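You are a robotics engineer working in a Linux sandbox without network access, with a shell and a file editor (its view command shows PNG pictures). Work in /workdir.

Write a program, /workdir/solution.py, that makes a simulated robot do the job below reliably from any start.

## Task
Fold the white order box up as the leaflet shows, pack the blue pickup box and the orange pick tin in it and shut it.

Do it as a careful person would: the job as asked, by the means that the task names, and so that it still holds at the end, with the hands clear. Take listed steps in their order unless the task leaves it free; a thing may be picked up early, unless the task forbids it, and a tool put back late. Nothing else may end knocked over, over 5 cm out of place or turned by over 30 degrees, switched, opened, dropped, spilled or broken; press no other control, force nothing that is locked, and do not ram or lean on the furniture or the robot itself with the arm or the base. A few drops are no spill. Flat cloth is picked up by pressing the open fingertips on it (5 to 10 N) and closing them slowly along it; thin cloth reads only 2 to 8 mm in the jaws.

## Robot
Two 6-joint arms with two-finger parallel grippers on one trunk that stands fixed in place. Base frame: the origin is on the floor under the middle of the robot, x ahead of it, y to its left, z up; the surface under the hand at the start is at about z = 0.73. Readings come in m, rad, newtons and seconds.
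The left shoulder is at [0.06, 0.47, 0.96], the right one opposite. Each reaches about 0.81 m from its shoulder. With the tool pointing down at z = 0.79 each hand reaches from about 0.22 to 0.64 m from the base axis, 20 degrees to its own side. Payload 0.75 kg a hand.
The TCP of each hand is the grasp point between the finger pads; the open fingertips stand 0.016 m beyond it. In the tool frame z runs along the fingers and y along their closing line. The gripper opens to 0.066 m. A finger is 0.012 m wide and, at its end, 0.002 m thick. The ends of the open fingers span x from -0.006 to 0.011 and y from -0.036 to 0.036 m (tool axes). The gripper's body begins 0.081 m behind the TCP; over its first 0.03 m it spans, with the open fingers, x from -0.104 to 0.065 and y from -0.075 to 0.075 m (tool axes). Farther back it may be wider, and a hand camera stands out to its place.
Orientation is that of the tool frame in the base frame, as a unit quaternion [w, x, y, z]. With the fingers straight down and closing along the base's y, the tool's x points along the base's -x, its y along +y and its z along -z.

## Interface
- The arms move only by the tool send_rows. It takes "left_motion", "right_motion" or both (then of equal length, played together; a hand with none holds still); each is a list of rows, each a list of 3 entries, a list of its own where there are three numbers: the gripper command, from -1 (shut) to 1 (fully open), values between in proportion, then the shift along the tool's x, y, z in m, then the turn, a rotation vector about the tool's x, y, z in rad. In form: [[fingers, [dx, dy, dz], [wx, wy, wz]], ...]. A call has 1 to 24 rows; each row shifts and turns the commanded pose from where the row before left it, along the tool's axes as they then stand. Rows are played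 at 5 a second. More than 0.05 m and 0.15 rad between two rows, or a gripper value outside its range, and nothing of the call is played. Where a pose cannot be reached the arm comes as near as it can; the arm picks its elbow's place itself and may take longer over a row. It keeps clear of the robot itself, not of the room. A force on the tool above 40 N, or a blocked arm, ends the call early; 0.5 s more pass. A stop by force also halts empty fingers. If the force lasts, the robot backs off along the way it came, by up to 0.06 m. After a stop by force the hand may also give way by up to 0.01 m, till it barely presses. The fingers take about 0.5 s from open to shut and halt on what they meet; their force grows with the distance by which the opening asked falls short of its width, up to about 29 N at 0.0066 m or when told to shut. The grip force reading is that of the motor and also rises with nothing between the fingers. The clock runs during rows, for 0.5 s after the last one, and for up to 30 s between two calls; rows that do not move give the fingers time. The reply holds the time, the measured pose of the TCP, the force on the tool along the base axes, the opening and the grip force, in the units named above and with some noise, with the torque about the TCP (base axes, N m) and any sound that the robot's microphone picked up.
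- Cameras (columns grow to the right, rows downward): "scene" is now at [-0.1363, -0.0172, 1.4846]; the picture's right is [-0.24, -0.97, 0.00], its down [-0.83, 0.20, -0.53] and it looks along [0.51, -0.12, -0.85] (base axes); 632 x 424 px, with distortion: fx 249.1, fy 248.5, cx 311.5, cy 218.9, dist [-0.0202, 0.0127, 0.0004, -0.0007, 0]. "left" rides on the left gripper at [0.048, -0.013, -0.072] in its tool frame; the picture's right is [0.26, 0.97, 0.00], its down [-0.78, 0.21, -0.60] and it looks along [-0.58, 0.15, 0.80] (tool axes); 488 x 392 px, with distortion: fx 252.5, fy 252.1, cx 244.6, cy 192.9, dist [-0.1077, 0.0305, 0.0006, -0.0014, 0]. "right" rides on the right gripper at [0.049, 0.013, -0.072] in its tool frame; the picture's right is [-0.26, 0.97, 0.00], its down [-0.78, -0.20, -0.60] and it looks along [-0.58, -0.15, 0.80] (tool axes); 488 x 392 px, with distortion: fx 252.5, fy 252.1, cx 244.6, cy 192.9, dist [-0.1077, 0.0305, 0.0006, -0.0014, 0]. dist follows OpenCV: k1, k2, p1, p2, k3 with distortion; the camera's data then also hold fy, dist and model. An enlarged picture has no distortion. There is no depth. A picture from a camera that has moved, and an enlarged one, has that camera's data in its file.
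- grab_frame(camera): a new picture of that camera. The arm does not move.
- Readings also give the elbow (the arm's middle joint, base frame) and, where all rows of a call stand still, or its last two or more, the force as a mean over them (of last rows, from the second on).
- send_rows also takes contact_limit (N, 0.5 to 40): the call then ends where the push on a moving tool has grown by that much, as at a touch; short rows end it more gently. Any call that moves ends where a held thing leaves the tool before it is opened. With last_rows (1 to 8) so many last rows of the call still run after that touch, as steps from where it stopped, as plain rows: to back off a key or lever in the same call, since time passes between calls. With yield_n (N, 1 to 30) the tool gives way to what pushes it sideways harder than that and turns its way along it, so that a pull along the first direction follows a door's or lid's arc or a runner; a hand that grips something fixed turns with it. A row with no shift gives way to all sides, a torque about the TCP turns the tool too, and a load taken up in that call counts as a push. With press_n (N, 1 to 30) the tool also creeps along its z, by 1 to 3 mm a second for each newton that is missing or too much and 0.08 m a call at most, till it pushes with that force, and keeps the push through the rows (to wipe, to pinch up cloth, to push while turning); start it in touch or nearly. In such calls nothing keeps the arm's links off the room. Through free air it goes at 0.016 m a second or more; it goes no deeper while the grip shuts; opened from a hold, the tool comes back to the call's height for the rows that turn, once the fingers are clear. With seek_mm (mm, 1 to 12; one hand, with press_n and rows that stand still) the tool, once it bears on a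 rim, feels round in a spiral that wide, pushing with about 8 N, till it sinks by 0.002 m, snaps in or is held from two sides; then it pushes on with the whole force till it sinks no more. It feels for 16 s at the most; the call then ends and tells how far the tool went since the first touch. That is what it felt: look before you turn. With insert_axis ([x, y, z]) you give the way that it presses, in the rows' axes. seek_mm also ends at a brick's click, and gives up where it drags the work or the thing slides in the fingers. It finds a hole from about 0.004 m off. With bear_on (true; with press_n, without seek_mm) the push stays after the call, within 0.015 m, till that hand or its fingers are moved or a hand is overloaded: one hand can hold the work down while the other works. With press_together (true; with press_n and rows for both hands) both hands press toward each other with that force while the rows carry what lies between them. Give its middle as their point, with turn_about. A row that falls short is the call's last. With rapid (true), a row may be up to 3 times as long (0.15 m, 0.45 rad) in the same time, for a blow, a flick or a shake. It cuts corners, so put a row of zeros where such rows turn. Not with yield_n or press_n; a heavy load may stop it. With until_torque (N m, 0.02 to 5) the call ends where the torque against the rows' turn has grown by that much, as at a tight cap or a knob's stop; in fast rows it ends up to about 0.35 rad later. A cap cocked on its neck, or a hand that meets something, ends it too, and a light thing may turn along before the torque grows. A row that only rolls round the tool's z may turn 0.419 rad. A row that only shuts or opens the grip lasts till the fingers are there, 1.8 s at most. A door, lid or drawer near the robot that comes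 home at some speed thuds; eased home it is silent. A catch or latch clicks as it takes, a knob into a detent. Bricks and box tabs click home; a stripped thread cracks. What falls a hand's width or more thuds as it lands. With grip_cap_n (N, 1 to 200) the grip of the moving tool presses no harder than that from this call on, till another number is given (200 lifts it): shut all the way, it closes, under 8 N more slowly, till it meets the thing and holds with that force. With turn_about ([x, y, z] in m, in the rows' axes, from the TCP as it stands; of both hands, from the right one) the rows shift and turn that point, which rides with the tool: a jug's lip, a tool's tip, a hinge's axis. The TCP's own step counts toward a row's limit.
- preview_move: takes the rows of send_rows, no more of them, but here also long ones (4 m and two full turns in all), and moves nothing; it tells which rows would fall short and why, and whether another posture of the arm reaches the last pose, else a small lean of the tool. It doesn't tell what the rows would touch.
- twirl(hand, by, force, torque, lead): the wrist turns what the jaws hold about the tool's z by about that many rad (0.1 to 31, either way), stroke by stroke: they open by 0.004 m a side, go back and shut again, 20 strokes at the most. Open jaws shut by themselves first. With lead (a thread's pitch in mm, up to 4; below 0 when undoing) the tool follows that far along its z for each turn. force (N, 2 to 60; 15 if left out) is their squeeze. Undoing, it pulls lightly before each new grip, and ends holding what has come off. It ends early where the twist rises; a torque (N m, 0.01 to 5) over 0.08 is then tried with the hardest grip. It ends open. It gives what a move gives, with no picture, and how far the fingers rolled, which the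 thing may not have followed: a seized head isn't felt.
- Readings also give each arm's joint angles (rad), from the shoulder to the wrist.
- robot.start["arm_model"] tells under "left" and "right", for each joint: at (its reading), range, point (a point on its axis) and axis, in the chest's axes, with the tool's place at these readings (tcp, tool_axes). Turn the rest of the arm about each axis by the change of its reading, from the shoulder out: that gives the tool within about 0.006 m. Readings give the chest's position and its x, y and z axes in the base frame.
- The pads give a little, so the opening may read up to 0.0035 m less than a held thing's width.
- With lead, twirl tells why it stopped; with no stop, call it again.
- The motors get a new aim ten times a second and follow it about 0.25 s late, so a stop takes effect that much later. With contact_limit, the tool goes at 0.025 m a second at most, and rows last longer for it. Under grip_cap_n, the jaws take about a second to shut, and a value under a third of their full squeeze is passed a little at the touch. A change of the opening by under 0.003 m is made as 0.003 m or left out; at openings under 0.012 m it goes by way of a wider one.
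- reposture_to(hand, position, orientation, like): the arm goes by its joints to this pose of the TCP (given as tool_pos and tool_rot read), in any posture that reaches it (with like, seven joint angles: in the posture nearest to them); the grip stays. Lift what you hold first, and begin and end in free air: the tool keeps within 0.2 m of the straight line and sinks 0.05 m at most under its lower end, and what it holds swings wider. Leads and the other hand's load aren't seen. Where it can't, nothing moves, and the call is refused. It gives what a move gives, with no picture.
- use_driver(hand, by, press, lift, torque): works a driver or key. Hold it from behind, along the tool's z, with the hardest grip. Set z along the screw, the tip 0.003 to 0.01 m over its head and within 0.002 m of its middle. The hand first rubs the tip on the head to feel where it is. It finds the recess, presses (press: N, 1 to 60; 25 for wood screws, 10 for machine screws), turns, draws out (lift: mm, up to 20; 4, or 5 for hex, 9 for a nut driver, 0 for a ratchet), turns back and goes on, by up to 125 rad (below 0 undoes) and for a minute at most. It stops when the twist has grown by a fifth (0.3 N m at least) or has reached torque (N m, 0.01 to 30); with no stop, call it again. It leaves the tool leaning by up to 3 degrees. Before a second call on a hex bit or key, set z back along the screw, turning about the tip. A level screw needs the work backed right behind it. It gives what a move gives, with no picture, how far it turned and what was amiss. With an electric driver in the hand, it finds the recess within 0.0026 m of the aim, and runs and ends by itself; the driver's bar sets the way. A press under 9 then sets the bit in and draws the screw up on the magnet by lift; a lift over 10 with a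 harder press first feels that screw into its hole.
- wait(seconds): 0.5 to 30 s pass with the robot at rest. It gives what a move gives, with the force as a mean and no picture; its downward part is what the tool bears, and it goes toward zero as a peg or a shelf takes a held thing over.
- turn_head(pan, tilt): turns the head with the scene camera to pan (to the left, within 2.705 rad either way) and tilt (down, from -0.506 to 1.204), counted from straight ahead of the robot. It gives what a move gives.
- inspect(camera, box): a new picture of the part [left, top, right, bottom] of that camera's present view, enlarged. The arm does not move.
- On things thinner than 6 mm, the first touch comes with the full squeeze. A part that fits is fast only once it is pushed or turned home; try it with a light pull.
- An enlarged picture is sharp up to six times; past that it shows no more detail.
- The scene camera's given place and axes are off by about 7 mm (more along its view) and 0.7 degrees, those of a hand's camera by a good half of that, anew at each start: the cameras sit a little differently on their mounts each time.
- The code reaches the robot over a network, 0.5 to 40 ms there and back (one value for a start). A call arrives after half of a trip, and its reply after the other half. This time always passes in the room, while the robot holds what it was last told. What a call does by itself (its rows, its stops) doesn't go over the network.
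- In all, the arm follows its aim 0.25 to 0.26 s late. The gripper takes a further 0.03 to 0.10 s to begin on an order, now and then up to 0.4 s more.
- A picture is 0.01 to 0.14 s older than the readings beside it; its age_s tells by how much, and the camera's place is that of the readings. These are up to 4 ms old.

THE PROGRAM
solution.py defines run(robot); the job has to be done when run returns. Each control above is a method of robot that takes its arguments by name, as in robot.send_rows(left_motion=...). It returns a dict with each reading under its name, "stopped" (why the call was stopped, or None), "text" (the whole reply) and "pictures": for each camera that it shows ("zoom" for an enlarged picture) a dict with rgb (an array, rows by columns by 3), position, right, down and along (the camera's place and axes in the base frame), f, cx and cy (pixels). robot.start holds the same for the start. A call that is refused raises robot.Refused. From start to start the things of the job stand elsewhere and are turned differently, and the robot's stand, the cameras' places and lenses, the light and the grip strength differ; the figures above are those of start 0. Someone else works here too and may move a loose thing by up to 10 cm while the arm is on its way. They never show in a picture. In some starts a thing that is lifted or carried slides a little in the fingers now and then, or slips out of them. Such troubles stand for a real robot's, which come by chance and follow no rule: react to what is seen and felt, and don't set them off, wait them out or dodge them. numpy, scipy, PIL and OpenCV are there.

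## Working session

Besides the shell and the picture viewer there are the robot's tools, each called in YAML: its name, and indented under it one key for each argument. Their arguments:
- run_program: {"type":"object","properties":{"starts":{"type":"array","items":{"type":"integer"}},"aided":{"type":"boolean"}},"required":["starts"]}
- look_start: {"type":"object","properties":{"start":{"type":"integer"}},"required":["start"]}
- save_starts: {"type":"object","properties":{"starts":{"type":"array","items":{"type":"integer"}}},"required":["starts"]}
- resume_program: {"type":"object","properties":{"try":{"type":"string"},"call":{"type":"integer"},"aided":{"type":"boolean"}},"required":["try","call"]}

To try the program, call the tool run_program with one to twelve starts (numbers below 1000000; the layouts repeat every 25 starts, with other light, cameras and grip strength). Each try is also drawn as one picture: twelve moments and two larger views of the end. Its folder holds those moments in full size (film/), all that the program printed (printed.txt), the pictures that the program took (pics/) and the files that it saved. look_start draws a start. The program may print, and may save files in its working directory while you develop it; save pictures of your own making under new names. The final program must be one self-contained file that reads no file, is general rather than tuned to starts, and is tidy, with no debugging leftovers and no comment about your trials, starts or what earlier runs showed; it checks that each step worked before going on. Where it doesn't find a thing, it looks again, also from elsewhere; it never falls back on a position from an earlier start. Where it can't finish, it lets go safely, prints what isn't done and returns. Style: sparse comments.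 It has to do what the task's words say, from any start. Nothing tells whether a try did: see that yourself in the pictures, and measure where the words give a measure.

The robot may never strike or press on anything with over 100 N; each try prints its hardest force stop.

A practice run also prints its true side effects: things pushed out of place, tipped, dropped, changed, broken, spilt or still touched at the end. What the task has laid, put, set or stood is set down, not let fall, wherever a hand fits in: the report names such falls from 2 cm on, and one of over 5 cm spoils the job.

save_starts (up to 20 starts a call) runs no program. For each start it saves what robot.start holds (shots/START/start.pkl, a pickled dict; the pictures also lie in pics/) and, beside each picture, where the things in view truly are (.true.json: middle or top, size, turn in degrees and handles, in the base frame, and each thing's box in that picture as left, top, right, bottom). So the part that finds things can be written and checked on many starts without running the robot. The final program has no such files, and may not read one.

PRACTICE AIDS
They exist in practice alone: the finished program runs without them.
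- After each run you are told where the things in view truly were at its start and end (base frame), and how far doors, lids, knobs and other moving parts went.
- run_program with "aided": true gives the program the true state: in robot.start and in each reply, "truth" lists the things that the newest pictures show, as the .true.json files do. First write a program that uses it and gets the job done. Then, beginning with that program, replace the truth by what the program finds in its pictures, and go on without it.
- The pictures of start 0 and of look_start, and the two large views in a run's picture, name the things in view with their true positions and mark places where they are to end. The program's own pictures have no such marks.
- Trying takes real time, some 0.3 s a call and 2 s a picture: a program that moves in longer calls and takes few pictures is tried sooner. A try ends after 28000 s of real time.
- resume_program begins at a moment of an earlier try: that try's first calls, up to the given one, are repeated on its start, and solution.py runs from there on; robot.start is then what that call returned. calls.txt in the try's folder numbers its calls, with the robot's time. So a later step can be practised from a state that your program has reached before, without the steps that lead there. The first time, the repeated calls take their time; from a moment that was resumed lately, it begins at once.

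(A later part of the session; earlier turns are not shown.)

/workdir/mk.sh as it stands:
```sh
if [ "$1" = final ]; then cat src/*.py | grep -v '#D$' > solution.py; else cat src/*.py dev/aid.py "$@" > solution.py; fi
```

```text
truly, parts that move: white order box left side turns from 90 (shut) to 0 (open) degrees: 0 at the start, 0 to 134.3 on the way, 89 at the end; white order box front wall turns from 90 (shut) to 0 (open) degrees: -0 at the start, -0 to 90.5 on the way, 89.4 at the end; white order box wall top turns from 90 (shut) to 0 (open) degrees: -0 at the start, -0.1 to 98 on the way, 85.1 at the end; white order box left front ear turns from 90 (shut) to 0 (open) degrees: -0 at the start, -0.4 to 168.1 on the way, 89.6 at the end; white order box right side turns from 90 (shut) to 0 (open) degrees: 0 at the start, 0 to 135.2 on the way, 88.9 at the end; white order box back wall turns from 90 (shut) to 0 (open) degrees: -0 at the start, -2.8 to 90.5 on the way, 42.5 at the end; white order box inner wall turns from 90 (shut) to 0 (open) degrees: 0 at the start, 0 to 110.1 on the way, 94.1 at the end; white order box left back ear turns from 90 (shut) to 0 (open) degrees: 0 at the start, -0.4 to 170.3 on the way, 89.9 at the end
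59 RS76 0 w0/60; round RFE170 w0/15;
[281] 401 110 -1 RFE93; half LFE65 LS88 0 w0/60; round LFE168 w0/15;
[302] 402 109 -1 LFE90;
[313] 398 109 -2 ; tipped LS92 FW40 w3/0;
[335] 394 102 -7 LS90 FW13; over FW90 WT65 IW14 w3/57; down FW90 WT97 IW60 LFE90 RFE91 w3/34; vice FW90 WT70 IW110 w3/9; press 0 WT76 [92.0, 3.0, 41.0] w0/8;   heard: click, click

[396] 404 99 -7  ERR -0 3 -0.2; gripped ? L-2 LF1 w2/8; A BW90 L22 LF-0 w2/9; B ? L102 LF-14 1 8 w2/8;
[452] 333 22 -88 BW45 L50 ERR -1 4 -0.3; taken BW43 L55 LLW1 w2/66; in 25 w2/31; pinched RLW1 26 w2/2; rolled BW44 L53 LLW136 w2/2; (left the tool) w32/2; in 45 w31/2; pinched LLW172 45 w8/2;
[509] 337 19 -90 BW43 L53 LLW97 ERR -1 4 -0.5; taken BW42 L55 RLW0 w64/2; in 54 w31/2; pinched LLW172 45 w7/2; rolled BW43 L54 RLW131 w6/2; in 15 w6/33;  15 w6/33;  17 w6/33;  21 w6/33;starting over: a wing was not pinched flat (jaws at 0.0000)
  at 558 ['fold_wing:1252', 'wrap:1225']

[574] 343 141 -92 BW41 L53 LLW105 RLW67 ERR 0 4 -0.2;
[595] 330 13 -89 BW40 L52 ERR -0 4 -0.3; taken BW42 L56 RLW67 w66/2; in 54 w31/2; pinched LLW172 45 w7/2; rolled BW41 L55 RLW131 w6/2; in 14 w6/33;  15 w6/33;  15 w6/33;  16 w6/33;starting over: a wing was not pinched flat (jaws at 0.0000)
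  at 644 ['fold_wing:1252', 'wrap:1225']

[660] 330 161 -91 BW41 L53 LLW104 RLW65 ERR 1 4 -0.2;
[681] 329 21 -89 BW42 L52 ERR -0 4 -0.2; taken BW42 L56 RLW64 w66/2; in 51 w31/2; pinched LLW172 45 w7/2; rolled BW43 L54 RLW132 w7/2; in 12 w7/33;  13 w7/33;  13 w7/33;  13 w7/33;starting over: a wing was not pinched flat (jaws at 0.0000)
  at 730 ['fold_wing:1252', 'wrap:1225']

[746] 338 167 -91 BW42 L53 LLW102 RLW75 ERR 1 3 -0.2;starting over: a wall was not gripped
  at 756 ['drag:1150', 'take_wall:1140']

[769] 338 167 -91 BW43 L52 ERR 1 3 -0.3;starting over: a wall was not gripped
  at 779 ['drag:1150', 'take_wall:1140']

[792] 338 167 -91 BW43 L52 ERR 1 3 -0.3;starting over: a wall was not gripped
  at 802 ['drag:1150', 'take_wall:1140']

[815] 338 167 -91 BW43 L52 ERR 1 3 -0.3;starting over: a wall was not gripped
  at 825 ['drag:1150', 'take_wall:1140']

[838] 338 167 -91 BW43 L52 ERR 1 3 -0.3;starting over: a wall was not gripped
  at 848 ['drag:1150', 'take_wall:1140']

[861] 345 185 -84 BW42 L52 ERR 1 3 -0.4;starting over: a wall was not gripped
  at 871 ['drag:1150', 'take_wall:1140']

[884] 345 185 -84 BW42 L52 ERR 1 3 -0.3;Not done: the box could not be brought into reach
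  at 884 ['work:1460', 'make_wings:1432', 'until:1390', 'bring:1385']

start 8: the program ran to its end; ended at 880 s after 797 calls; force stops 0; side effects: none; picture: runs/085_start8/film.png
truly, at the start (base frame, m): white order box middle [0.321, 0.137, 0.731], turned 13.0 degrees; blue pickup box middle [0.464, -0.274, 0.749], turned -131.0 degrees; white order box inside top [0.32, 0.138, 0.733], turned 13.0 degrees; orange pick tin middle [0.402, -0.214, 0.747], turned -139.0 degrees; order board middle [0.434, -0.245, 0.734], turned -134.0 degrees; white order box inner wall middle [0.361, -0.037, 0.731], turned to 0.0 degrees (shut 90.0, open 0.0); white order box front wall middle [0.348, 0.018, 0.731], turned to -0.0 degrees (shut 90.0, open 0.0); white order box left front ear middle [0.235, -0.009, 0.731], turned to -0.0 degrees (shut 90.0, open 0.0); white order box left side middle [0.207, 0.11, 0.731], turned to 0.0 degrees (shut 90.0, open 0.0); white order box wall top middle [0.355, -0.01, 0.731], turned to -0.0 degrees (shut 90.0, open 0.0); white order box right front ear middle [0.462, 0.044, 0.731], turned to -0.0 degrees (shut 90.0, open 0.0); white order box right side middle [0.434, 0.163, 0.731], turned to 0.0 degrees (shut 90.0, open 0.0); white order box back wall middle [0.293, 0.255, 0.731], turned to -0.0 degrees (shut 90.0, open 0.0); white order box left back ear middle [0.18, 0.228, 0.731], turned to 0.0 degrees (shut 90.0, open 0.0); orange cloth middle [0.719, -0.264, 0.749], its own corners [[0.625, -0.298, 0.731], [0.696, -0.343, 0.731], [0.746, -0.229, 0.753], [0.67, -0.237, 0.731]], 22% lying open; white order box right back ear middle [0.406, 0.281, 0.731], turned to 0.0 degrees (shut 90.0, open 0.0)
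truly, at the end (base frame, m): white order box middle [0.365, 0.043, 0.731], turned -108.0 degrees; blue pickup box middle [0.464, -0.274, 0.749], turned -131.0 degrees; white order box inside top [0.367, 0.042, 0.733], turned -108.0 degrees; orange pick tin middle [0.402, -0.214, 0.747], turned -139.0 degrees; order board middle [0.434, -0.245, 0.734], turned -134.0 degrees; white order box right lid wing middle [0.465, -0.103, 0.86], turned to -0.3 degrees (shut 90.0, open 0.0); white order box right side middle [0.336, -0.045, 0.757], turned to 89.2 degrees (shut 90.0, open 0.0); white order box right back ear middle [0.435, -0.048, 0.757], turned to 87.3 degrees (shut 90.0, open 0.0); white order box lid flap middle [0.506, -0.004, 0.968], turned to 0.5 degrees (shut 90.0, open 0.0); white order box lid middle [0.498, -0.002, 0.856], turned to 44.3 degrees (shut 90.0, open 0.0); white order box back wall middle [0.475, 0.006, 0.748], turned to 41.8 degrees (shut 90.0, open 0.0); white order box wall top middle [0.277, 0.072, 0.782], turned to 79.8 degrees (shut 90.0, open 0.0); white order box inner wall middle [0.28, 0.071, 0.758], turned to 99.2 degrees (shut 90.0, open 0.0); white order box left side middle [0.395, 0.13, 0.757], turned to 88.8 degrees (shut 90.0, open 0.0); white order box front wall middle [0.274, 0.073, 0.757], turned to 89.5 degrees (shut 90.0, open 0.0); yellow band t-shirt middle [0.655, 0.614, 0.765], its own corners (two of the hem, then the upper outer ends) [[0.65, 0.533, 0.732], [0.632, 0.609, 0.731], [0.753, 0.63, 0.731], [0.582, 0.553, 0.733]], the middle of its top edge [0.708, 0.706, 0.732], 17% lying open
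truly, parts that move: white order box inner wall turns from 90 (shut) to 0 (open) degrees: 0 at the start, -0.2 to 110.8 on the way, 99.2 at the end; white order box front wall turns from 90 (shut) to 0 (open) degrees: -0 at the start, -0 to 90.5 on the way, 89.5 at the end; white order box left front ear turns from 90 (shut) to 0 (open) degrees: -0 at the start, -1.4 to 169.6 on the way, 89.6 at the end; white order box left side turns from 90 (shut) to 0 (open) degrees: 0 at the start, -0.1 to 134.2 on the way, 88.8 at the end; white order box wall top turns from 90 (shut) to 0 (open) degrees: -0 at the start, -0.3 to 98 on the way, 79.8 at the end; white order box right front ear turns from 90 (shut) to 0 (open) degrees: -0 at the start, -2.4 to 164 on the way, 89.6 at the end; white order box right side turns from 90 (shut) to 0 (open) degrees: 0 at the start, 0 to 135.7 on the way, 89.2 at the end; white order box back wall turns from 90 (shut) to 0 (open) degrees: -0 at the start, -3 to 90.5 on the way, 41.8 at the end
0; swept RS136 w35/0;
[181] 426 130 16 RS72 ERR -5 2 -0.3;
[192] 434 121 12  ERR -5 2 -0.6; engaged 48 [44, 1] w0/36; swept LS22 w0/36;
[224] 448 125 19 LS21 ERR -6 2 -0.2;
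[235] 439 120 14  ERR -6 2 -0.1; swept LS134 w0/36;
[263] 441 121 14 LS67 ERR -4 2 -0.1;
[274] 409 106 1  ERR -4 2 -0.2;
[285] 401 108 -1  ERR -4 2 -0.1;
[296] 398 109 -2  ERR -4 2 -0.1; half RBE64 RS82 -3 w60/0; round RBE164 w16/0;
[317] 399 110 -2 RBE87 ERR -5 2 -0.1; half LBE65 LS82 1 w60/0; round LBE172 w13/0;
[338] 400 112 -2 LBE91 ERR -5 2 -0.1; half RFE63 RS77 -1 w0/60; round RFE164 w0/15;
[359] 400 112 -2 RFE93 ERR -5 2 -0.2; half LFE62 LS86 1 w0/60; round LFE170 w0/16;
[380] 401 112 -2 LFE93 ERR -5 2 -0.2; tipped LS92 FW40 w3/0;
[402] 386 100 -7 LS91 FW14 ERR -5 3 -0.2; over FW90 WT65 IW14 w3/57; down FW90 WT97 IW56 LFE90 RFE90 w3/33; vice FW90 WT69 IW111 w3/9;   heard: click, click
 press 2 WT81 [87.0, 1.0, 47.0] w0/9;
[457] 383 103 -6  ERR -5 3 -0.3;
[482] 400 100 -4 BW-2 L1 ERR -5 2 -0.3; gripped ? L-2 LF2 w2/8; A BW90 L22 LF0 w2/9; B ? L92 LF-14 3 6 w2/8;
[536] 324 17 -89 BW40 L44 ERR -5 5 -0.2 !RLW0+11; taken BW47 L51 LLW0 w2/66; in 27 w2/34; pinched RLW0 28 w2/2; rolled BW48 L49 LLW136 w2/2; in 51 w32/2; pinched LLW172 45 w8/2;
[591] 327 16 -91 BW41 L46 LLW103 ERR -5 5 -0.0 !LLW96+6 !RLW0+11;[0.7, 0.5, 0.7] taken BW46 L51 RLW2 w64/2; in 54 w31/2;starting over: a wing was not pinched flat (jaws at 0.0000)
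  at 612 ['fold_wing:1244', 'wrap:1225']

[626] 361 48 -109 BW37 L49 LLW96 RLW8 ERR -3 4 -0.2 !BW42-4 !L44+5 !RLW-1+9;
[647] 327 14 -89 BW39 L46 ERR -5 5 -0.3;[0.6, 0.5, 0.7] taken BW46 L51 RLW2 w64/2; in 50 w33/2;starting over: a wing was not pinched flat (jaws at 0.0000)
  at 668 ['fold_wing:1244', 'wrap:1225']

[682] 360 48 -107 BW38 L49 LLW97 RLW17 ERR -3 4 0.1 !BW42-4 !L44+4 !RLW-0+17;
[703] 330 15 -89 BW39 L45 ERR -5 5 -0.3 !RLW-0+12;[0.6, 0.5, 0.7] taken BW47 L50 RLW2 w66/2; in 54 w34/2;starting over: a wing was not pinched flat (jaws at 0.0000)
  at 724 ['fold_wing:1244', 'wrap:1225']

[738] 372 56 -111 BW38 L48 LLW94 RLW11 ERR -4 4 -0.2 !BW42-4 !L44+4 !RLW-0+11;
[759] 330 13 -89 BW38 L46 ERR -5 5 -0.3 !RLW-0+10;[0.6, 0.5, 0.7] taken BW44 L53 RLW2 w66/2; in 54 w31/2;starting over: a wing was not pinched flat (jaws at 0.0000)
  at 780 ['fold_wing:1244', 'wrap:1225']

[794] 367 49 -108 BW38 L49 LLW95 RLW11 ERR -3 4 -0.2 !BW42-4 !L44+4 !RLW-0+12;[0.6, 0.5, 0.7]Not done: not folded: left lid wing, right lid wing
  at 794 ['work:1460', 'make_wings:1432', 'until:1395']

start 12: the program ran to its end; ended at 285 s after 257 calls; force stops 0; side effects: none; picture: runs/085_start12/film.png
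truly, at the start (base frame, m): white order box middle [0.404, 0.08, 0.731], turned 20.0 degrees; blue pickup box middle [0.461, -0.291, 0.749], turned 123.0 degrees; white order box inside top [0.404, 0.081, 0.733], turned 20.0 degrees; orange pick tin middle [0.536, -0.248, 0.747], turned 115.0 degrees; order board middle [0.497, -0.27, 0.734], turned 120.0 degrees; white order box back wall middle [0.362, 0.194, 0.731], turned to -0.0 degrees (shut 90.0, open 0.0); white order box right side middle [0.514, 0.12, 0.731], turned to 0.0 degrees (shut 90.0, open 0.0); white order box left side middle [0.295, 0.04, 0.731], turned to 0.0 degrees (shut 90.0, open 0.0); white order box right back ear middle [0.472, 0.234, 0.731], turned to 0.0 degrees (shut 90.0, open 0.0); white order box left back ear middle [0.253, 0.154, 0.731], turned to 0.0 degrees (shut 90.0, open 0.0); white order box front wall middle [0.446, -0.035, 0.731], turned to -0.0 degrees (shut 90.0, open 0.0); white order box wall top middle [0.456, -0.061, 0.731], turned to -0.0 degrees (shut 90.0, open 0.0); white order box inner wall middle [0.465, -0.088, 0.731], turned to 0.0 degrees (shut 90.0, open 0.0); white order box right front ear middle [0.556, 0.005, 0.731], turned to -0.0 degrees (shut 90.0, open 0.0); white order box lid middle [0.322, 0.304, 0.731], turned to -0.0 degrees (shut 90.0, open 0.0); white order box left front ear middle [0.337, -0.075, 0.731], turned to -0.0 degrees (shut 90.0, open 0.0)
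truly, at the end (base frame, m): white order box middle [0.429, 0.115, 0.732], turned 13.0 degrees; blue pickup box middle [0.461, -0.291, 0.749], turned 123.0 degrees; white order box inside top [0.429, 0.117, 0.733], turned 13.0 degrees; orange pick tin middle [0.536, -0.248, 0.747], turned 115.0 degrees; white order box lid flap middle [0.349, 0.456, 0.732], turned to 0.1 degrees (shut 90.0, open 0.0); white order box lid middle [0.374, 0.347, 0.731], turned to 0.0 degrees (shut 90.0, open 0.0); white order box left lid wing middle [0.27, 0.326, 0.732], turned to 1.4 degrees (shut 90.0, open 0.0); order board middle [0.497, -0.27, 0.734], turned 120.0 degrees; white order box right lid wing middle [0.477, 0.375, 0.732], turned to 1.3 degrees (shut 90.0, open 0.0); white order box left front ear middle [0.344, -0.03, 0.735], turned to 0.1 degrees (shut 90.0, open 0.0); white order box back wall middle [0.401, 0.234, 0.731], turned to -0.0 degrees (shut 90.0, open 0.0); white order box left back ear middle [0.288, 0.207, 0.735], turned to 0.2 degrees (shut 90.0, open 0.0); white order box right back ear middle [0.499, 0.257, 0.755], turned to 0.1 degrees (shut 90.0, open 0.0); white order box inner wall middle [0.47, -0.058, 0.732], turned to 0.1 degrees (shut 90.0, open 0.0); white order box wall top middle [0.464, -0.031, 0.732], turned to -0.1 degrees (shut 90.0, open 0.0); white order box front wall middle [0.457, -0.003, 0.732], turned to 0.0 degrees (shut 90.0, open 0.0)
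truly, parts that move: white order box back wall turns from 90 (shut) to 0 (open) degrees: -0 at the start, -0 to 10 on the way, -0 at the end; white order box right side turns from 90 (shut) to 0 (open) degrees: 0 at the start, 0 to 125.9 on the way, 68.9 at the end; white order box left side turns from 90 (shut) to 0 (open) degrees: 0 at the start, 0 to 32.6 on the way, 9 at the end; white order box right back ear turns from 90 (shut) to 0 (open) degrees: 0 at the start, 0 to 0.2 on the way, 0.1 at the end; white order box left back ear turns from 90 (shut) to 0 (open) degrees: 0 at the start, 0 to 0.2 on the way, 0.2 at the end; white order box front wall turns from 90 (shut) to 0 (open) degrees: -0 at the start, -0 to 1.2 on the way, 0 at the end; white order box wall top turns from 90 (shut) to 0 (open) degrees: -0 at the start, -0.1 to -0 on the way, -0.1 at the end; white order box inner wall turns from 90 (shut) to 0 (open) degrees: 0 at the start, 0 to 0.1 on the way, 0.1 at the end

[5] found412 72 20  ERR 8 -9 -0.5;
[14] 439 113 13  ERR 8 -10 -0.2; cal 0.7 w66/66;
[72] calibrated429 123 14 ;
[79] 434 130 14  ERR 6 7 0.2;[0.4, 1.0, 0.9] engaged 50 [56, 1] w0/52; pried RS2 w0/50;
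[99] 435 131 14 RS18 ERR 6 6 -0.2;[0.5, 0.9, 0.8] engaged 43 [42, 0] w51/0; pried LS33 w51/0;
[123] 436 131 14 LS6 ERR 8 7 -0.3; swept RS123 w36/0;
[153] 435 133 16 RS54 ERR 10 8 0.4;
[164] 436 123 13  ERR 11 8 -0.0;[0.5, 0.9, 0.8] swept RS122 w36/0;
[194] 435 123 13 RS57 ERR 11 8 -0.0;[0.5, 0.9, 0.8] swept RS119 w37/0;
[224] 436 124 14 RS59 ERR 11 8 -0.1;[0.5, 0.9, 0.8] swept RS126 w37/0;
[254] 436 126 14 RS61 ERR 10 8 0.1;Not done: not folded: right side
  at 254 ['work:1460', 'make_sides:1410', 'until:1395']
```

```bash
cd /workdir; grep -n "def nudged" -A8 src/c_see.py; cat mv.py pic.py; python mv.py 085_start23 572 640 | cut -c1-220
```

```text
19:    def nudged(self, by):
20-        return self.seen_from(self.p + by[:3], rotv(by[3:]) @ self.R)
21-
22-    def project(self, P):
23-        d = (P - self.p) @ self.R
24-        return d[..., :2] / np.maximum(d[..., 2:], 0.01) * self.K[[0, 1], [0, 1]] + self.K[:2, 2], d[..., 2]
25-
26-    def cover(self, mask, points):
27-        xy = np.clip(self.project(points)[0], -4000, 4000)
"""python mv.py RUN_startS first last [l|r]: tips in the box frame per call"""
import sys,pickle,numpy as np,cv2
np.set_printoptions(precision=0,suppress=True,linewidth=200)
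for n,w,stop,arms,b in pickle.load(open(f'runs/{sys.argv[1]}/state.pkl','rb'))[1]:
    if int(sys.argv[2])<=n<=int(sys.argv[3]):
        t=''
        for h,(tip,R,o,sq,ap,aR,aw,F) in zip('lr',arms):
            if h in (sys.argv[4:] or ['lr'])[0]: t+=f" | {h} {b['B'].T@(tip-b['c'])*1000} d{b['B'].T@(tip-ap)*1000} r{b['B'].T@cv2.Rodrigues(R@aR.T)[0].ravel()*57.3} w{o*1000:.1f}/{aw*1000:.0f} g{sq:.0f} F{b['B'].T@F}"
        print(n,w,(stop or '')[:30],t.replace('.  ',' ').replace('. ',' ').replace('.]',']'))
"""python pic.py RUN_startS:call[,call…] … : the pictures taken just after those calls (3 per row)"""
import cv2,numpy as np,glob,sys
rows=[]
for a in sys.argv[1:]:
    d,calls=a.split(':')
    f=[x for x in sorted(glob.glob(f'runs/{d}/pics/*.png'),key=lambda x:int(x.split('/')[-1].split('_')[0])) if '/000_' not in x]
    C=[int(l.split()[0]) for l in open(f'runs/{d}/calls.txt') if l.split()[-1] in ('grab_frame','inspect')]
    assert len(C)==len(f),(len(C),len(f))
    for c in calls.split(','):
        g=[x for x,k in zip(f,C) if k>int(c)][:3]; print([x.split('/')[-1] for x in g])
        rows.append(np.hstack([cv2.resize((255*(cv2.imread(x)/255.)**0.7).astype(np.uint8),(540,400)) for x in g]))
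cv2.imwrite('v/m.png',np.vstack(rows))
573 fold_wing:1239   | l [-466 -26 208] d[ 3 -1 -2] r[ 0 -1 -1] w64.5/66 g0 F[-1 -1 -2] | r [130 124 218] d[-0 -1 -4] r[-0 -0 0] w64.2/66 g0 F[ 1 -0 1]
575 take_card:1103   | l [-466 -26 208] d[ 3 -2 -2] r[ 0 -1 -1] w64.5/66 g0 F[-1 -1 -2] | r [105 127 172] d[ 1 -0 -3] r[-1 -0 0] w20.1/20 g0 F[-2 2 -0]
577 grip:275   | l [-467 -26 208] d[ 3 -2 -2] r[ 0 -1 -1] w64.5/66 g0 F[-1 -1 -2] | r [105 128 171] d[ 0 1 -3] r[-0 -0 0] w1.8/0 g33 F[-2 1 -2]
579 grip:275   | l [-467 -26 208] d[ 3 -2 -2] r[ 0 -1 -1] w64.5/66 g0 F[-1 -1 -2] | r [105 128 171] d[ 0 1 -3] r[-0 -0 0] w1.8/0 g33 F[-2 1 -1]
581 fold_wing:1242   | l [-467 -26 208] d[ 3 -2 -2] r[ 0 -1 -1] w64.5/66 g0 F[-1 -1 -2] | r [104 113 171] d[-1 -1 -1] r[-0 -0 0] w1.8/0 g33 F[-2 2 -0]
584 wrap:1214   | l [-156 107 200] d[-4 -2 3] r[-0 0 0] w34.5/34 g0 F[ 4 3 -1] | r [105 112 171] d[ 0 -1 -1] r[-0 -0 0] w1.8/0 g33 F[-3 2 -2]
586 wrap:1215   | l [-144 108 160] d[-1 -1 3] r[0 0 0] w34.5/34 g0 F[ 0 -0 -1] | r [105 112 171] d[ 0 -1 -1] r[-0 -0 0] w1.8/0 g33 F[-3 2 -2]
588 wrap:1217   | l [-45 96 160] d[ 12 -10  4] r[ 0 -1 -1] w31.8/32 g1 F[-0 -1 1] | r [ 93 107 176] d[-12 -6  3] r[-0 1 1] w1.8/0 g33 F[-4 1 -3]
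590 wrap:1223   | l [-44 106 161] d[13 -8 3] r[ 0 -0 -1] w6.6/0 g21 F[-8 -2 2] | r [ 90 102 175] d[-15 -12  2] r[-0 1 2] w1.8/0 g33 F[5 3 1]
592 grip:275   | l [-44 106 161] d[13 -8 3] r[ 0 -1 -1] w6.6/0 g21 F[-10 -2  1] | r [ 90 101 175] d[-15 -12  2] r[-0 1 2] w1.8/0 g33 F[ 3 4 -3]
594 wrap:1227   | l [-38 113 160] d[ 5 -2 2] r[ 0 -0 -0] w6.3/0 g20 F[-4 -2 1] | r [ 96 106 175] d[-8 -7 2] r[-1 1 1] w1.8/0 g33 F[ 0 3 -6]
597 fold_wing:1245   | l [-40 117 159] d[3 3 1] r[-0 0 1] w5.7/0 g33 F[-2 -3 2] | r [ 63 90 171] d[-11 -13  0] r[-1 -1 3] w1.8/0 g33 F[ 3 3 -4]
600 fold_wing:1247   | l [-39 118 158] d[3 3 0] r[-0 -0 1] w5.7/0 g33 F[-5 -4 2] | r [ 84 89 171] d[-9 -8 0] r[-0 1 1] w1.8/0 g33 F[3 1 0]
602 release:282   | l [-39 117 158] d[3 3 0] r[-0 -0 0] w5.7/0 g33 F[-2 -2 1] | r [ 94 98 170] d[ 1 0 -1] r[-0 0 0] w30.3/30 g1 F[ 2 -2 6]
604 fold_wing:1250   | l [-36 113 158] d[ 6 -1 0] r[ 0 -0 -0] w5.7/0 g33 F[-5 -2 2] | r [104 73 205] d[ 4 0 -2] r[-0 -0 0] w30.0/30 g0 F[-6 4 -6]
606 wrap:1214   | l [-37 113 158] d[ 6 -1 -0] r[-0 0 -0] w5.7/0 g33 F[-3 -1 2] | r [155 112 196] d[ 3 3 -1] r[-1 -0 -0] w33.0/34 g0 F[-2 1 -0]
608 wrap:1215   | l [-37 113 157] d[ 5 -1 -0] r[-0 0 -0] w5.7/0 g33 F[-3 -2 2] | r [143 109 157] d[ 1 -1 0] r[-0 -0 0] w33.0/34 g0 F[-2 2 -0]
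610 wrap:1217   | l [-43 119 157] d[-1 4 -1] r[0 0 0] w5.7/0 g34 F[10 0 -0] | r [ 73 122 157] d[16 17 0] r[ 1 -0 -2] w32.7/32 g0 F[-14 -1 -1]
612 wrap:1221   | l [-44 119 157] d[-2 4 -1] r[0 0 0] w5.7/0 g34 F[12 1 -0] | r [ 72 122 157] d[15 17 0] r[ 1 -0 -2] w32.7/32 g0 F[-16 -1 -2]
614 wrap:1221   | l [-45 119 157] d[-2 4 -1] r[0 0 0] w5.7/0 g33 F[15 2 -0] | r [ 72 122 157] d[14 17 0] r[ 1 -0 -2] w32.7/32 g0 F[-19  1 -1]
616 wrap:1221   | l [-45 119 157] d[-3 5 -1] r[0 0 0] w5.7/0 g32 F[17 1 -0] | r [ 71 122 157] d[13 17 1] r[ 1 -0 -2] w32.7/32 g0 F[-21  0 -2]
618 wrap:1223   | l [-40 114 156] d[ 2 -0 -1] r[-0 0 -0] w5.7/0 g33 F[-3 -0 2] | r [ 57 114 157] d[-0 -1 -1] r[ 1 -0 0] w0.0/0 g24 F[2 0 1]
620 grip:275   | l [-40 114 156] d[ 2 -0 -2] r[-0 0 -0] w5.4/0 g33 F[-1 0 1] | r [ 57 114 157] d[-0 -0 -1] r[ 1 -0 0] w0.0/0 g24 F[ 1 -0 1]
625 clear:1361   | l [-40 115 156] d[-0 1 -0] r[0 0 0] w19.5/21 g2 F[-0 -1 1] | r [ 57 116 157] d[ 0 2 -0] r[ 0 -0 -0] w15.9/16 g0 F[-0 -0 -0]
627 clear:1361   | l [-75 116 227] d[ 3 2 -3] r[0 0 0] w19.8/21 g3 F[-3 -2 3] | r [ 92 113 230] d[-3 -0 -1] r[ 0 -0 0] w15.9/16 g0 F[ 4 -2 2]
628 clear:1365   | l [-76 115 223] d[ 2 2 -8] r[-0 1 -0] w19.8/21 g2 F[-8 -4 9] | r [ 93 113 231] d[-2 -1 0] r[0 0 0] w15.9/16 g0 F[ 2 -1 0]
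629 clear:1365   | l [-76 115 222] d[-0 0 -0] r[-0 -0 0] w19.8/21 g2 F[-1 -0 0] | r [ 93 112 226] d[-2 -1 -4] r[ 0 -0 0] w15.9/16 g0 F[ 8 -4 7]
631 park:289   | l [-470 -21 205] d[-1 3 -5] r[-0 -0 0] w66.0/66 g0 F[ 0 -2 4] | r [290 -30 201] d[-0 -5 -9] r[-1 -0 1] w65.7/66 g0 F[3 0 6]
638 take_wall:1136   | l [-318 -20 203] d[-1 2 -7] r[-1 -0 0] w66.0/66 g0 F[-1 -2 9] | r [94 -6 79] d[ 3 -6 3] r[-0 0 1] w41.7/40 g0 F[ 9 -4 4]
640 take_wall:1137   | l [-318 -20 203] d[-1 2 -7] r[-1 -0 0] w66.0/66 g0 F[-0 -1 5] | r [85 3 65] d[-6 3 39] r[1 3 0] w41.7/40 g0 F[  5 -3 -13]
```

```bash
cd /workdir && cat src/c_see.py; cat res.py
```

```text
class View:
    """A picture without distortion, its camera, and the pixels where the robot hides the view."""

    def __init__(self, picture):
        self.K = np.array([[picture['f'], 0, picture['cx']], [0, picture.get('fy', picture['f']), picture['cy']], [0, 0, 1]])
        self.p = np.array(picture['position'], float)
        self.R = Rot.from_matrix(np.column_stack([picture[k] for k in ('right', 'down', 'along')])).as_matrix()
        rgb = np.ascontiguousarray(picture['rgb'])
        self.rgb = rgb if picture.get('dist') is None else cv2.undistort(rgb, self.K, np.array(picture['dist']))
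        self.log = np.log(cv2.GaussianBlur(self.rgb.astype(np.float32), (0, 0), 0.7) + 8)
        self.size = self.rgb.shape[:2]
        self.hidden = np.zeros(self.size, np.uint8)

    def seen_from(self, p, R):
        view = copy.copy(self)
        view.p, view.R = p, R
        return view

    def nudged(self, by):
        return self.seen_from(self.p + by[:3], rotv(by[3:]) @ self.R)

    def project(self, P):
        d = (P - self.p) @ self.R
        return d[..., :2] / np.maximum(d[..., 2:], 0.01) * self.K[[0, 1], [0, 1]] + self.K[:2, 2], d[..., 2]

    def cover(self, mask, points):
        xy = np.clip(self.project(points)[0], -4000, 4000)
        return cv2.fillConvexPoly(mask, cv2.convexHull(np.int32(xy * 8)), 1, shift=3)


def sample(image, xy, how=cv2.INTER_LINEAR, outside=0):
    xy = xy.astype(np.float32)
    return cv2.remap(image, xy[..., 0], xy[..., 1], how, borderValue=outside)


def draw(view, box):
    """Which panel each pixel shows and how near, the side of each panel that the camera sees, and the panels' axes."""
    R, t = folded = fold(box.angles)
    axes = box.B @ R
    facing = np.sign(np.einsum('ij,ij->i', view.p - box.c - t @ box.B.T * MM, axes[:, :, 2]))
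    label, near = np.full(view.size, -1, np.int16), np.zeros(view.size, np.float32)
    for i, name in enumerate(NAMES):
        P = box.place(np.full(len(PANELS[name][3]), i), [(u, v, HALF * facing[i]) for u, v in PANELS[name][3]], folded)
        depth, ahead = (P - view.p) @ view.R[:, 2] - 0.02, []
        for a, b, da, db in zip(P, np.roll(P, -1, 0), depth, np.roll(depth, -1)):
            ahead += [a] * int(da > 0) + [a + (b - a) * da / (da - db) for _ in range(int(da * db < 0))]
        if len(ahead) < 3:
            continue
        xy = view.project(np.array(ahead))[0]
        (left, top), (right, bottom) = np.clip([xy.min(0) - 1, xy.max(0) + 2], 0, view.size[::-1]).astype(int)
        if right > left and bottom > top:
            part = np.s_[top:bottom, left:right]
            inside = cv2.fillPoly(np.zeros(label[part].shape, np.uint8), [np.int32((xy - [left, top]) * 8)], 1, shift=3)
            plane = axes[i, :, 2] @ view.R @ np.linalg.inv(view.K) / (axes[i, :, 2] @ (P[0] - view.p) + 1e-9)
            nearness = np.minimum(plane[0] * np.arange(left, right) + (plane[1] * np.arange(top, bottom) + plane[2])[:, None], 1 / max(depth.min(), 0.001))
            front = (inside > 0) & (nearness > near[part])
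            label[part][front], near[part][front] = i, nearness[front]
    return label, near, facing, axes


class Edges:
    """The box's edges that a view should show: free ones against the table, steps in shade, and the dark bands of cut edges."""

    def __init__(self, view, box):
        self.label, near, facing, axes = draw(view, box)
        folded, normals = fold(box.angles), axes[:, :, 2] * facing[:, None]
        sight = view.p - box.place(OWNER, POINTS, folded)
        band = np.einsum('ni,nij,nj->n', sight, axes[OWNER], np.cross(ALONG, Z)) / np.linalg.norm(sight, axis=1)
        band = CUT & (band > 0.6) & (view.p[2] - sight[:, 2] > TABLE + 0.012)
        points = POINTS + HALF * (facing[OWNER] * ~band)[:, None] * Z
        xy, depth = view.project(box.place(OWNER, points, folded))
        along = view.project(box.place(OWNER, points + ALONG, folded))[0] - xy
        length = np.linalg.norm(along, axis=1) + 1e-9
        out = along[:, ::-1] * [1, -1] * -(facing[OWNER] / length)[:, None]
        pixel = depth / view.K[0, 0] / MM
        gap = np.maximum(2.5, 2.0 / pixel)

        def at(image, way, outside=0):
            return sample(image, (xy + out * (gap * way)[:, None])[:, None], cv2.INTER_NEAREST, outside)[:, 0]
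        inner, outer, farther = (at(self.label, way, -2) for way in (-1, 1, 2.2))
        behind = 1 / np.maximum(at(near, 1), 1e-3) - depth
        bent = np.einsum('ij,ij->i', normals[OWNER], normals[outer]) < 0.8
        free = (outer == -1) & (farther == -1) & ~band
        keep = np.where(band, at(near, 0) * (depth - 0.008) < 1,
                        (inner == OWNER) & (free | (outer >= 0) & (behind > -0.004) & (bent | (behind > 0.012))))
        keep &= (depth > 0.03) & (length * pixel > 0.3) & (at(self.label, -2, -2) > -2) & (at(view.hidden, 0) == 0)
        self.view, self.owner, self.points, self.xy, self.out = view, OWNER[keep], points[keep], xy[keep], out[keep]
        ground = view.p - sight * ((view.p[2] - TABLE) / np.maximum(sight[:, 2:], 1e-6))
        free &= (np.abs(ground[:, :2] - (0.44, 0.1)) < (0.24, 0.55)).all(1)
        self.free, self.band, self.pixel = free[keep], band[keep], pixel[keep]

    def contrast(self, steps):
        """How strong an edge there is so many pixels outside each point."""
        if not len(self.xy):
            return np.zeros((0, len(steps)))
        line, along = self.xy[:, None] + self.out[:, None] * steps[:, None], self.out[:, ::-1] * [1, -1]

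        def tone(way):
            return sum(sample(self.view.log, line + (self.out * np.reshape(way, (-1, 1)) + along * b)[:, None]) for b in (-1.5, 0, 1.5)) / 3
        rise = tone(1) - tone(-1)
        strength = np.where(self.free[:, None], rise[..., 1] - 2 * rise[..., 0], np.abs(rise[..., 0]))
        if self.band.any():
            a, b, c = (tone(way * (1.2 + 1.8 / self.pixel))[..., 2] for way in (-1, 0, 1))
            strength = np.where(self.band[:, None], 0.4 * (np.minimum(a, c) + (a + c) / 2) - 0.8 * b, strength)
        return strength

    def search(self, reach):
        """Move each point to the likeliest edge within reach (pixels)."""
        steps = np.arange(-reach - 1, reach + 1.01, 0.5)
        strength = self.contrast(steps)
        a, b, c = strength[:, :-2], strength[:, 1:-1], strength[:, 2:]
        merit = np.where((b >= a) & (b > c), np.tanh(b / 0.35) * np.exp(-0.5 * (steps[1:-1] / reach) ** 2), 0)
        k, rows = merit.argmax(1), np.arange(len(merit))
        a, b, c = a[rows, k], b[rows, k], c[rows, k]
        self.off = steps[k + 1] + np.clip(0.25 * (a - c) / np.minimum(a - 2 * b + c, -1e-6), -0.5, 0.5)
        self.found = self.xy + self.out * self.off[:, None]
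        self.weight = np.clip((b - 0.05) / 0.2, 0, 1) * (merit[rows, k] > 0) * np.where(self.free | self.band, 1, 0.5)
        return self

    def miss(self, box, view, folded):
        return ((view.project(box.place(self.owner, self.points, folded))[0] - self.found) * self.out).sum(1)

    def share(self):
        worth = np.where(self.free | self.band, 1, 0.25)
        return float(worth[(self.weight > 0.2) & (np.abs(self.off) < 1.5)].sum() / max(worth.sum(), 30))

    def support(self):
        """For each point, from -1 to 1, whether the picture has an edge there."""
        strength = self.contrast(np.arange(-2, 2.1)).max(1, initial=0)
        return np.where(self.free | self.band, np.tanh((strength - 0.14) / 0.1), 0.5 * np.tanh((strength - 0.07) / 0.07))


def fit(model, sigma, reaches):
    """Least squares on the edges. model(x) gives a box and its views; x is expected within sigma of zero."""
    def miss(x):
        box, views = model(x * sigma)
        folded = fold(box.angles)
        return np.concatenate([e.miss(box, view, folded) for e, view in zip(edges, views)])
    x, one = np.zeros(len(sigma)), np.eye(len(sigma))
    for reach in reaches:
        box, views = model(x * sigma)
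        edges = [Edges(view, box).search(reach) for view in views]
        r, step = miss(x), 0 * x
        J = np.column_stack([(miss(x + d * 1e-3) - r) / 1e-3 for d in one])
        for _ in range(6):
            w = np.concatenate([e.weight for e in edges]) / (1 + ((r + J @ step) / (0.3 * reach)) ** 2) / reach ** 2
            step = -np.linalg.solve(J.T @ (J * w[:, None]) + one, J.T @ (w * r) + x)
        x = x + step
    return x * sigma, edges


def find_fingers(view):
    """How far a hand camera truly sits from its given place; the view is in the tool's frame and shows the open fingers."""
    down, lines = np.linspace(2, 26, 13)[:, None], []
    for s in (1, -1):
        for start, way, steps, off in (((0, 33, 0), X, np.linspace(-3.5, 3.5, 6)[:, None], Z), ((-4.82, 33, 0), (-0.351, 0.094, -1), down, -X),
                                       ((4.82, 35.84, 0), (0.213, 0.395, -1), down, (1, 0.5, 0.6))):
            lines += [np.array([start + t * way, way, off]) * [1, s, 1] * MM for t in steps]
    P, along, off = np.transpose(lines, (1, 0, 2))
    xy = view.project(P)[0]
    out = (view.project(P + along)[0] - xy)[:, ::-1] * [1, -1]
    out *= np.sign(((view.project(P + off)[0] - xy) * out).sum(1, keepdims=True)) / np.linalg.norm(out, axis=1, keepdims=True)
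    grey, best = cv2.GaussianBlur(view.rgb.astype(np.float32).mean(2), (0, 0), 0.7), np.zeros(3)
    for step, count, apart, image in ((1, 12, 2.5, np.log(grey + 8)), (0.25, 8, 1, grey / 300)):
        grid = best + np.array(list(itertools.product(np.arange(-count, count + 1), repeat=3))) * step * MM
        xy = view.project(P - grid[:, None])[0]
        best = grid[np.tanh(sample(image, xy + apart * out) - sample(image, xy - apart * out)).sum(1).argmax()]
    return best


"""python res.py RUN_startS[:stage][,...] stage [stop] : build solution.py that resumes there; prints the call numbers"""
import sys,pickle,base64,zlib,os
st=[pickle.load(open(f'runs/{d.split(":")[0]}/state.pkl','rb'))[0][(d.split(':')+[sys.argv[2]])[1]] for d in sys.argv[1].split(',')]
open('v/extra.py','w').write(f"import base64, zlib\nRESUME = pickle.loads(zlib.decompress(base64.b64decode({base64.b64encode(zlib.compress(pickle.dumps(st)))!r})))\nSTOP = {(sys.argv[3:] or [None])[0]!r}\n")
os.system('sh mk.sh v/extra.py'); print('calls',[s['calls'] for s in st])
```

```bash
cd /workdir && python mv.py 085_start19 271 345 | grep -v park | cut -c1-220; python pic.py 085_start19:302 085_start21:310 085_start23:620
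```

```text
272 ear:963   | l [122 129 71] d[-5 1 -1] r[0 1 0] w0.0/0 g22 F[ 3 -1 -2] | r [ 56 -69 55] d[-6 -5 -6] r[-1 0 1] w0.0/0 g22 F[2 3 1]
274 ear:964   | l [122 129 71] d[-5 1 -1] r[0 1 0] w0.0/0 g22 F[ 2 -2 -2] | r [ 59 -67 13] d[-3 -3 -5] r[-1 0 1] w0.0/0 g22 F[2 3 0]
276 ear:965   | l [127 128 28] d[ 0 -0 1] r[0 0 0] w0.0/0 g22 F[ 2 -2 -2] | r [ 62 -66  7] d[ 0 -2 1] r[-0 0 0] w0.0/0 g22 F[  0  1 -17]
278 ear:966   | l [ 97 115 29] d[-1 -3 2] r[-0 0 -0] w60.0/60 g0 F[ 3 -3 -7] | r [ 62 -66  7] d[-0 -2 1] r[-0 0 0] w0.0/0 g22 F[  2  3 -17]
281 ear:971   | l [100 59 29] d[4 4 2] r[ 0 -0 0] w15.6/15 g1 F[ 0 -2 -1] | r [ 62 -66  7] d[-0 -2 1] r[-0 0 0] w0.0/0 g22 F[  1  3 -17]
284 ear:973   | l [ 96 111 87] d[3 2 0] r[ 0 -0 0] w60.5/60 g0 F[ 1 -1 0] | r [ 62 -66  7] d[-0 -2 1] r[-0 0 0] w0.0/0 g22 F[  2  3 -19]
286 ear:974   | l [ 96 111 88] d[3 3 1] r[ 0 -0 0] w60.5/60 g0 F[ 2 -2 -1] | r [ 63 -65 95] d[ 1 -1 -2] r[ 0 0 -0] w0.0/0 g22 F[ 0 -1 1]
293 ear:963   | l [-125 132  74] d[ 6 -2 2] r[-0 -1 0] w0.0/0 g21 F[-3 -0 1] | r [-65 -70 57] d[-3 -6 -5] r[-1 0 0] w0.0/0 g22 F[ 2 5 -1]
295 ear:964   | l [-125 132  73] d[ 5 -2 1] r[-0 -1 0] w0.0/0 g21 F[-1 -3 -4] | r [-61 -66 16] d[ 1 -2 -2] r[-0 0 -0] w0.0/0 g22 F[-0 3 -0]
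297 ear:965   | l [-129 131  28] d[ 1 -3 1] r[-0 -0 0] w0.0/0 g21 F[ 0 1 -1] | r [-61 -67  6] d[ 1 -3 -0] r[-0 -0 0] w0.0/0 g22 F[ -1 -1 -17]
299 ear:966   | l [-86 134 28] d[ 9 14 1] r[0 0 3] w59.1/60 g0 F[ -1 -12 -10] | r [-58 -69  7] d[ 4 -5 0] r[-0 -0 0] w0.0/0 g22 F[  2 10 -23]
302 ear:969   | l [-128 157  26] d[ 2 -2 -1] r[-0 -0 -0] w0.0/0 g20 F[-2 3 6] | r [-59 -69  6] d[ 3 -5 0] r[-0 -0 0] w0.0/0 g22 F[  2  8 -22]
307 clear:1361   | l [-127 155  27] d[ 2 -2 1] r[-0 -0 0] w16.1/16 g0 F[ 1 -0 -7] | r [-58 -68  7] d[1 0 1] r[-0 -0 0] w15.6/16 g0 F[0 1 5]
309 clear:1361   | l [-128 165 124] d[ 0 1 -2] r[0 0 0] w16.1/16 g0 F[-1 -0 3] | r [-60 -94 95] d[-2 1 -1] r[-0 0 0] w15.6/16 g0 F[-0 -2 1]
310 clear:1365   | l [-129 166 122] d[-1 2 -3] r[0 0 0] w16.1/16 g0 F[-1 2 15] | r [-61 -95 95] d[-2 0 -2] r[-0 -0 0] w15.6/16 g0 F[-0 -2 3]
311 clear:1365   | l [-129 166 122] d[-0 0 -0] r[ 0 -0 -0] w16.1/16 g0 F[ 0 -0 0] | r [-62 -96 91] d[-3 -1 -6] r[-1 0 1] w15.6/16 g0 F[-1 -6 11]
318 shift:879   | l [ -1 291 17] d[-1 1 -1] r[0 0 0] w0.0/0 g22 F[-0 -1 -1] | r [  -9 -181  10] d[-9 -6 -8] r[-1 2 -0] w0.0/0 g22 F[ 1 -1 4]
320 shift:880   | l [-32 297 15] d[ 0 2 -3] r[-0 0 0] w0.0/0 g22 F[-0 -1 6] | r [  -4 -173  11] d[-7 -4 -7] r[-1 1 -0] w0.0/0 g22 F[ 3 -0 12]
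322 shift:882   | l [-34 297 79] d[-2 3 -4] r[0 1 1] w0.0/0 g22 F[-0 -1 4] | r [  -4 -173  75] d[-7 -4 -8] r[-1 2 0] w0.0/0 g22 F[3 1 3]
329 ear:963   | l [-127 129  69] d[-1 0 -3] r[ 0 0 -0] w0.0/0 g22 F[-1 2 4] | r [-65 -71 52] d[-3 -7 -9] r[-1 1 -0] w0.0/0 g22 F[0 1 1]
331 ear:964   | l [-128 129  69] d[-1 0 -3] r[ 0 0 -0] w0.0/0 g22 F[-0 -1 -3] | r [-63 -68 13] d[-1 -4 -5] r[-1 0 -0] w0.0/0 g22 F[1 6 0]
333 ear:965   | l [-125 128  27] d[ 2 -0 -0] r[ 0 -0 -0] w0.0/0 g21 F[-1 0 2] | r [-61 -67  6] d[ 1 -3 0] r[-0 -0 0] w0.0/0 g22 F[ -1 -0 -17]
335 ear:966   | l [-95 118 28] d[2 0 1] r[-0 -0 0] w59.6/60 g0 F[ 1 -4 -4] | r [-61 -66  6] d[ 1 -2 0] r[-0 -0 0] w0.0/0 g22 F[  1  6 -20]
338 ear:971   | l [-96 57 26] d[-0 2 -1] r[0 0 0] w14.7/15 g1 F[ 0 -1 1] | r [-61 -66  6] d[ 1 -2 0] r[-0 -0 0] w0.0/0 g22 F[  1  6 -20]
341 ear:973   | l [-94 110 83] d[-1 2 -4] r[ 0 0 -0] w60.3/60 g0 F[-1 1 4] | r [-61 -66  6] d[ 1 -2 0] r[-0 -0 0] w0.0/0 g22 F[  1  6 -20]
343 ear:974   | l [-94 110 84] d[-0 2 -3] r[ 0 0 -0] w60.3/60 g0 F[-1 2 3] | r [-64 -65 94] d[-2 -1 -2] r[-0 0 0] w0.0/0 g22 F[ 0 -0 1]
['337_left.png', '338_right.png', '339_zoom.png']
['343_left.png', '344_right.png', '345_zoom.png']
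['658_left.png', '659_right.png', '660_zoom.png']
```

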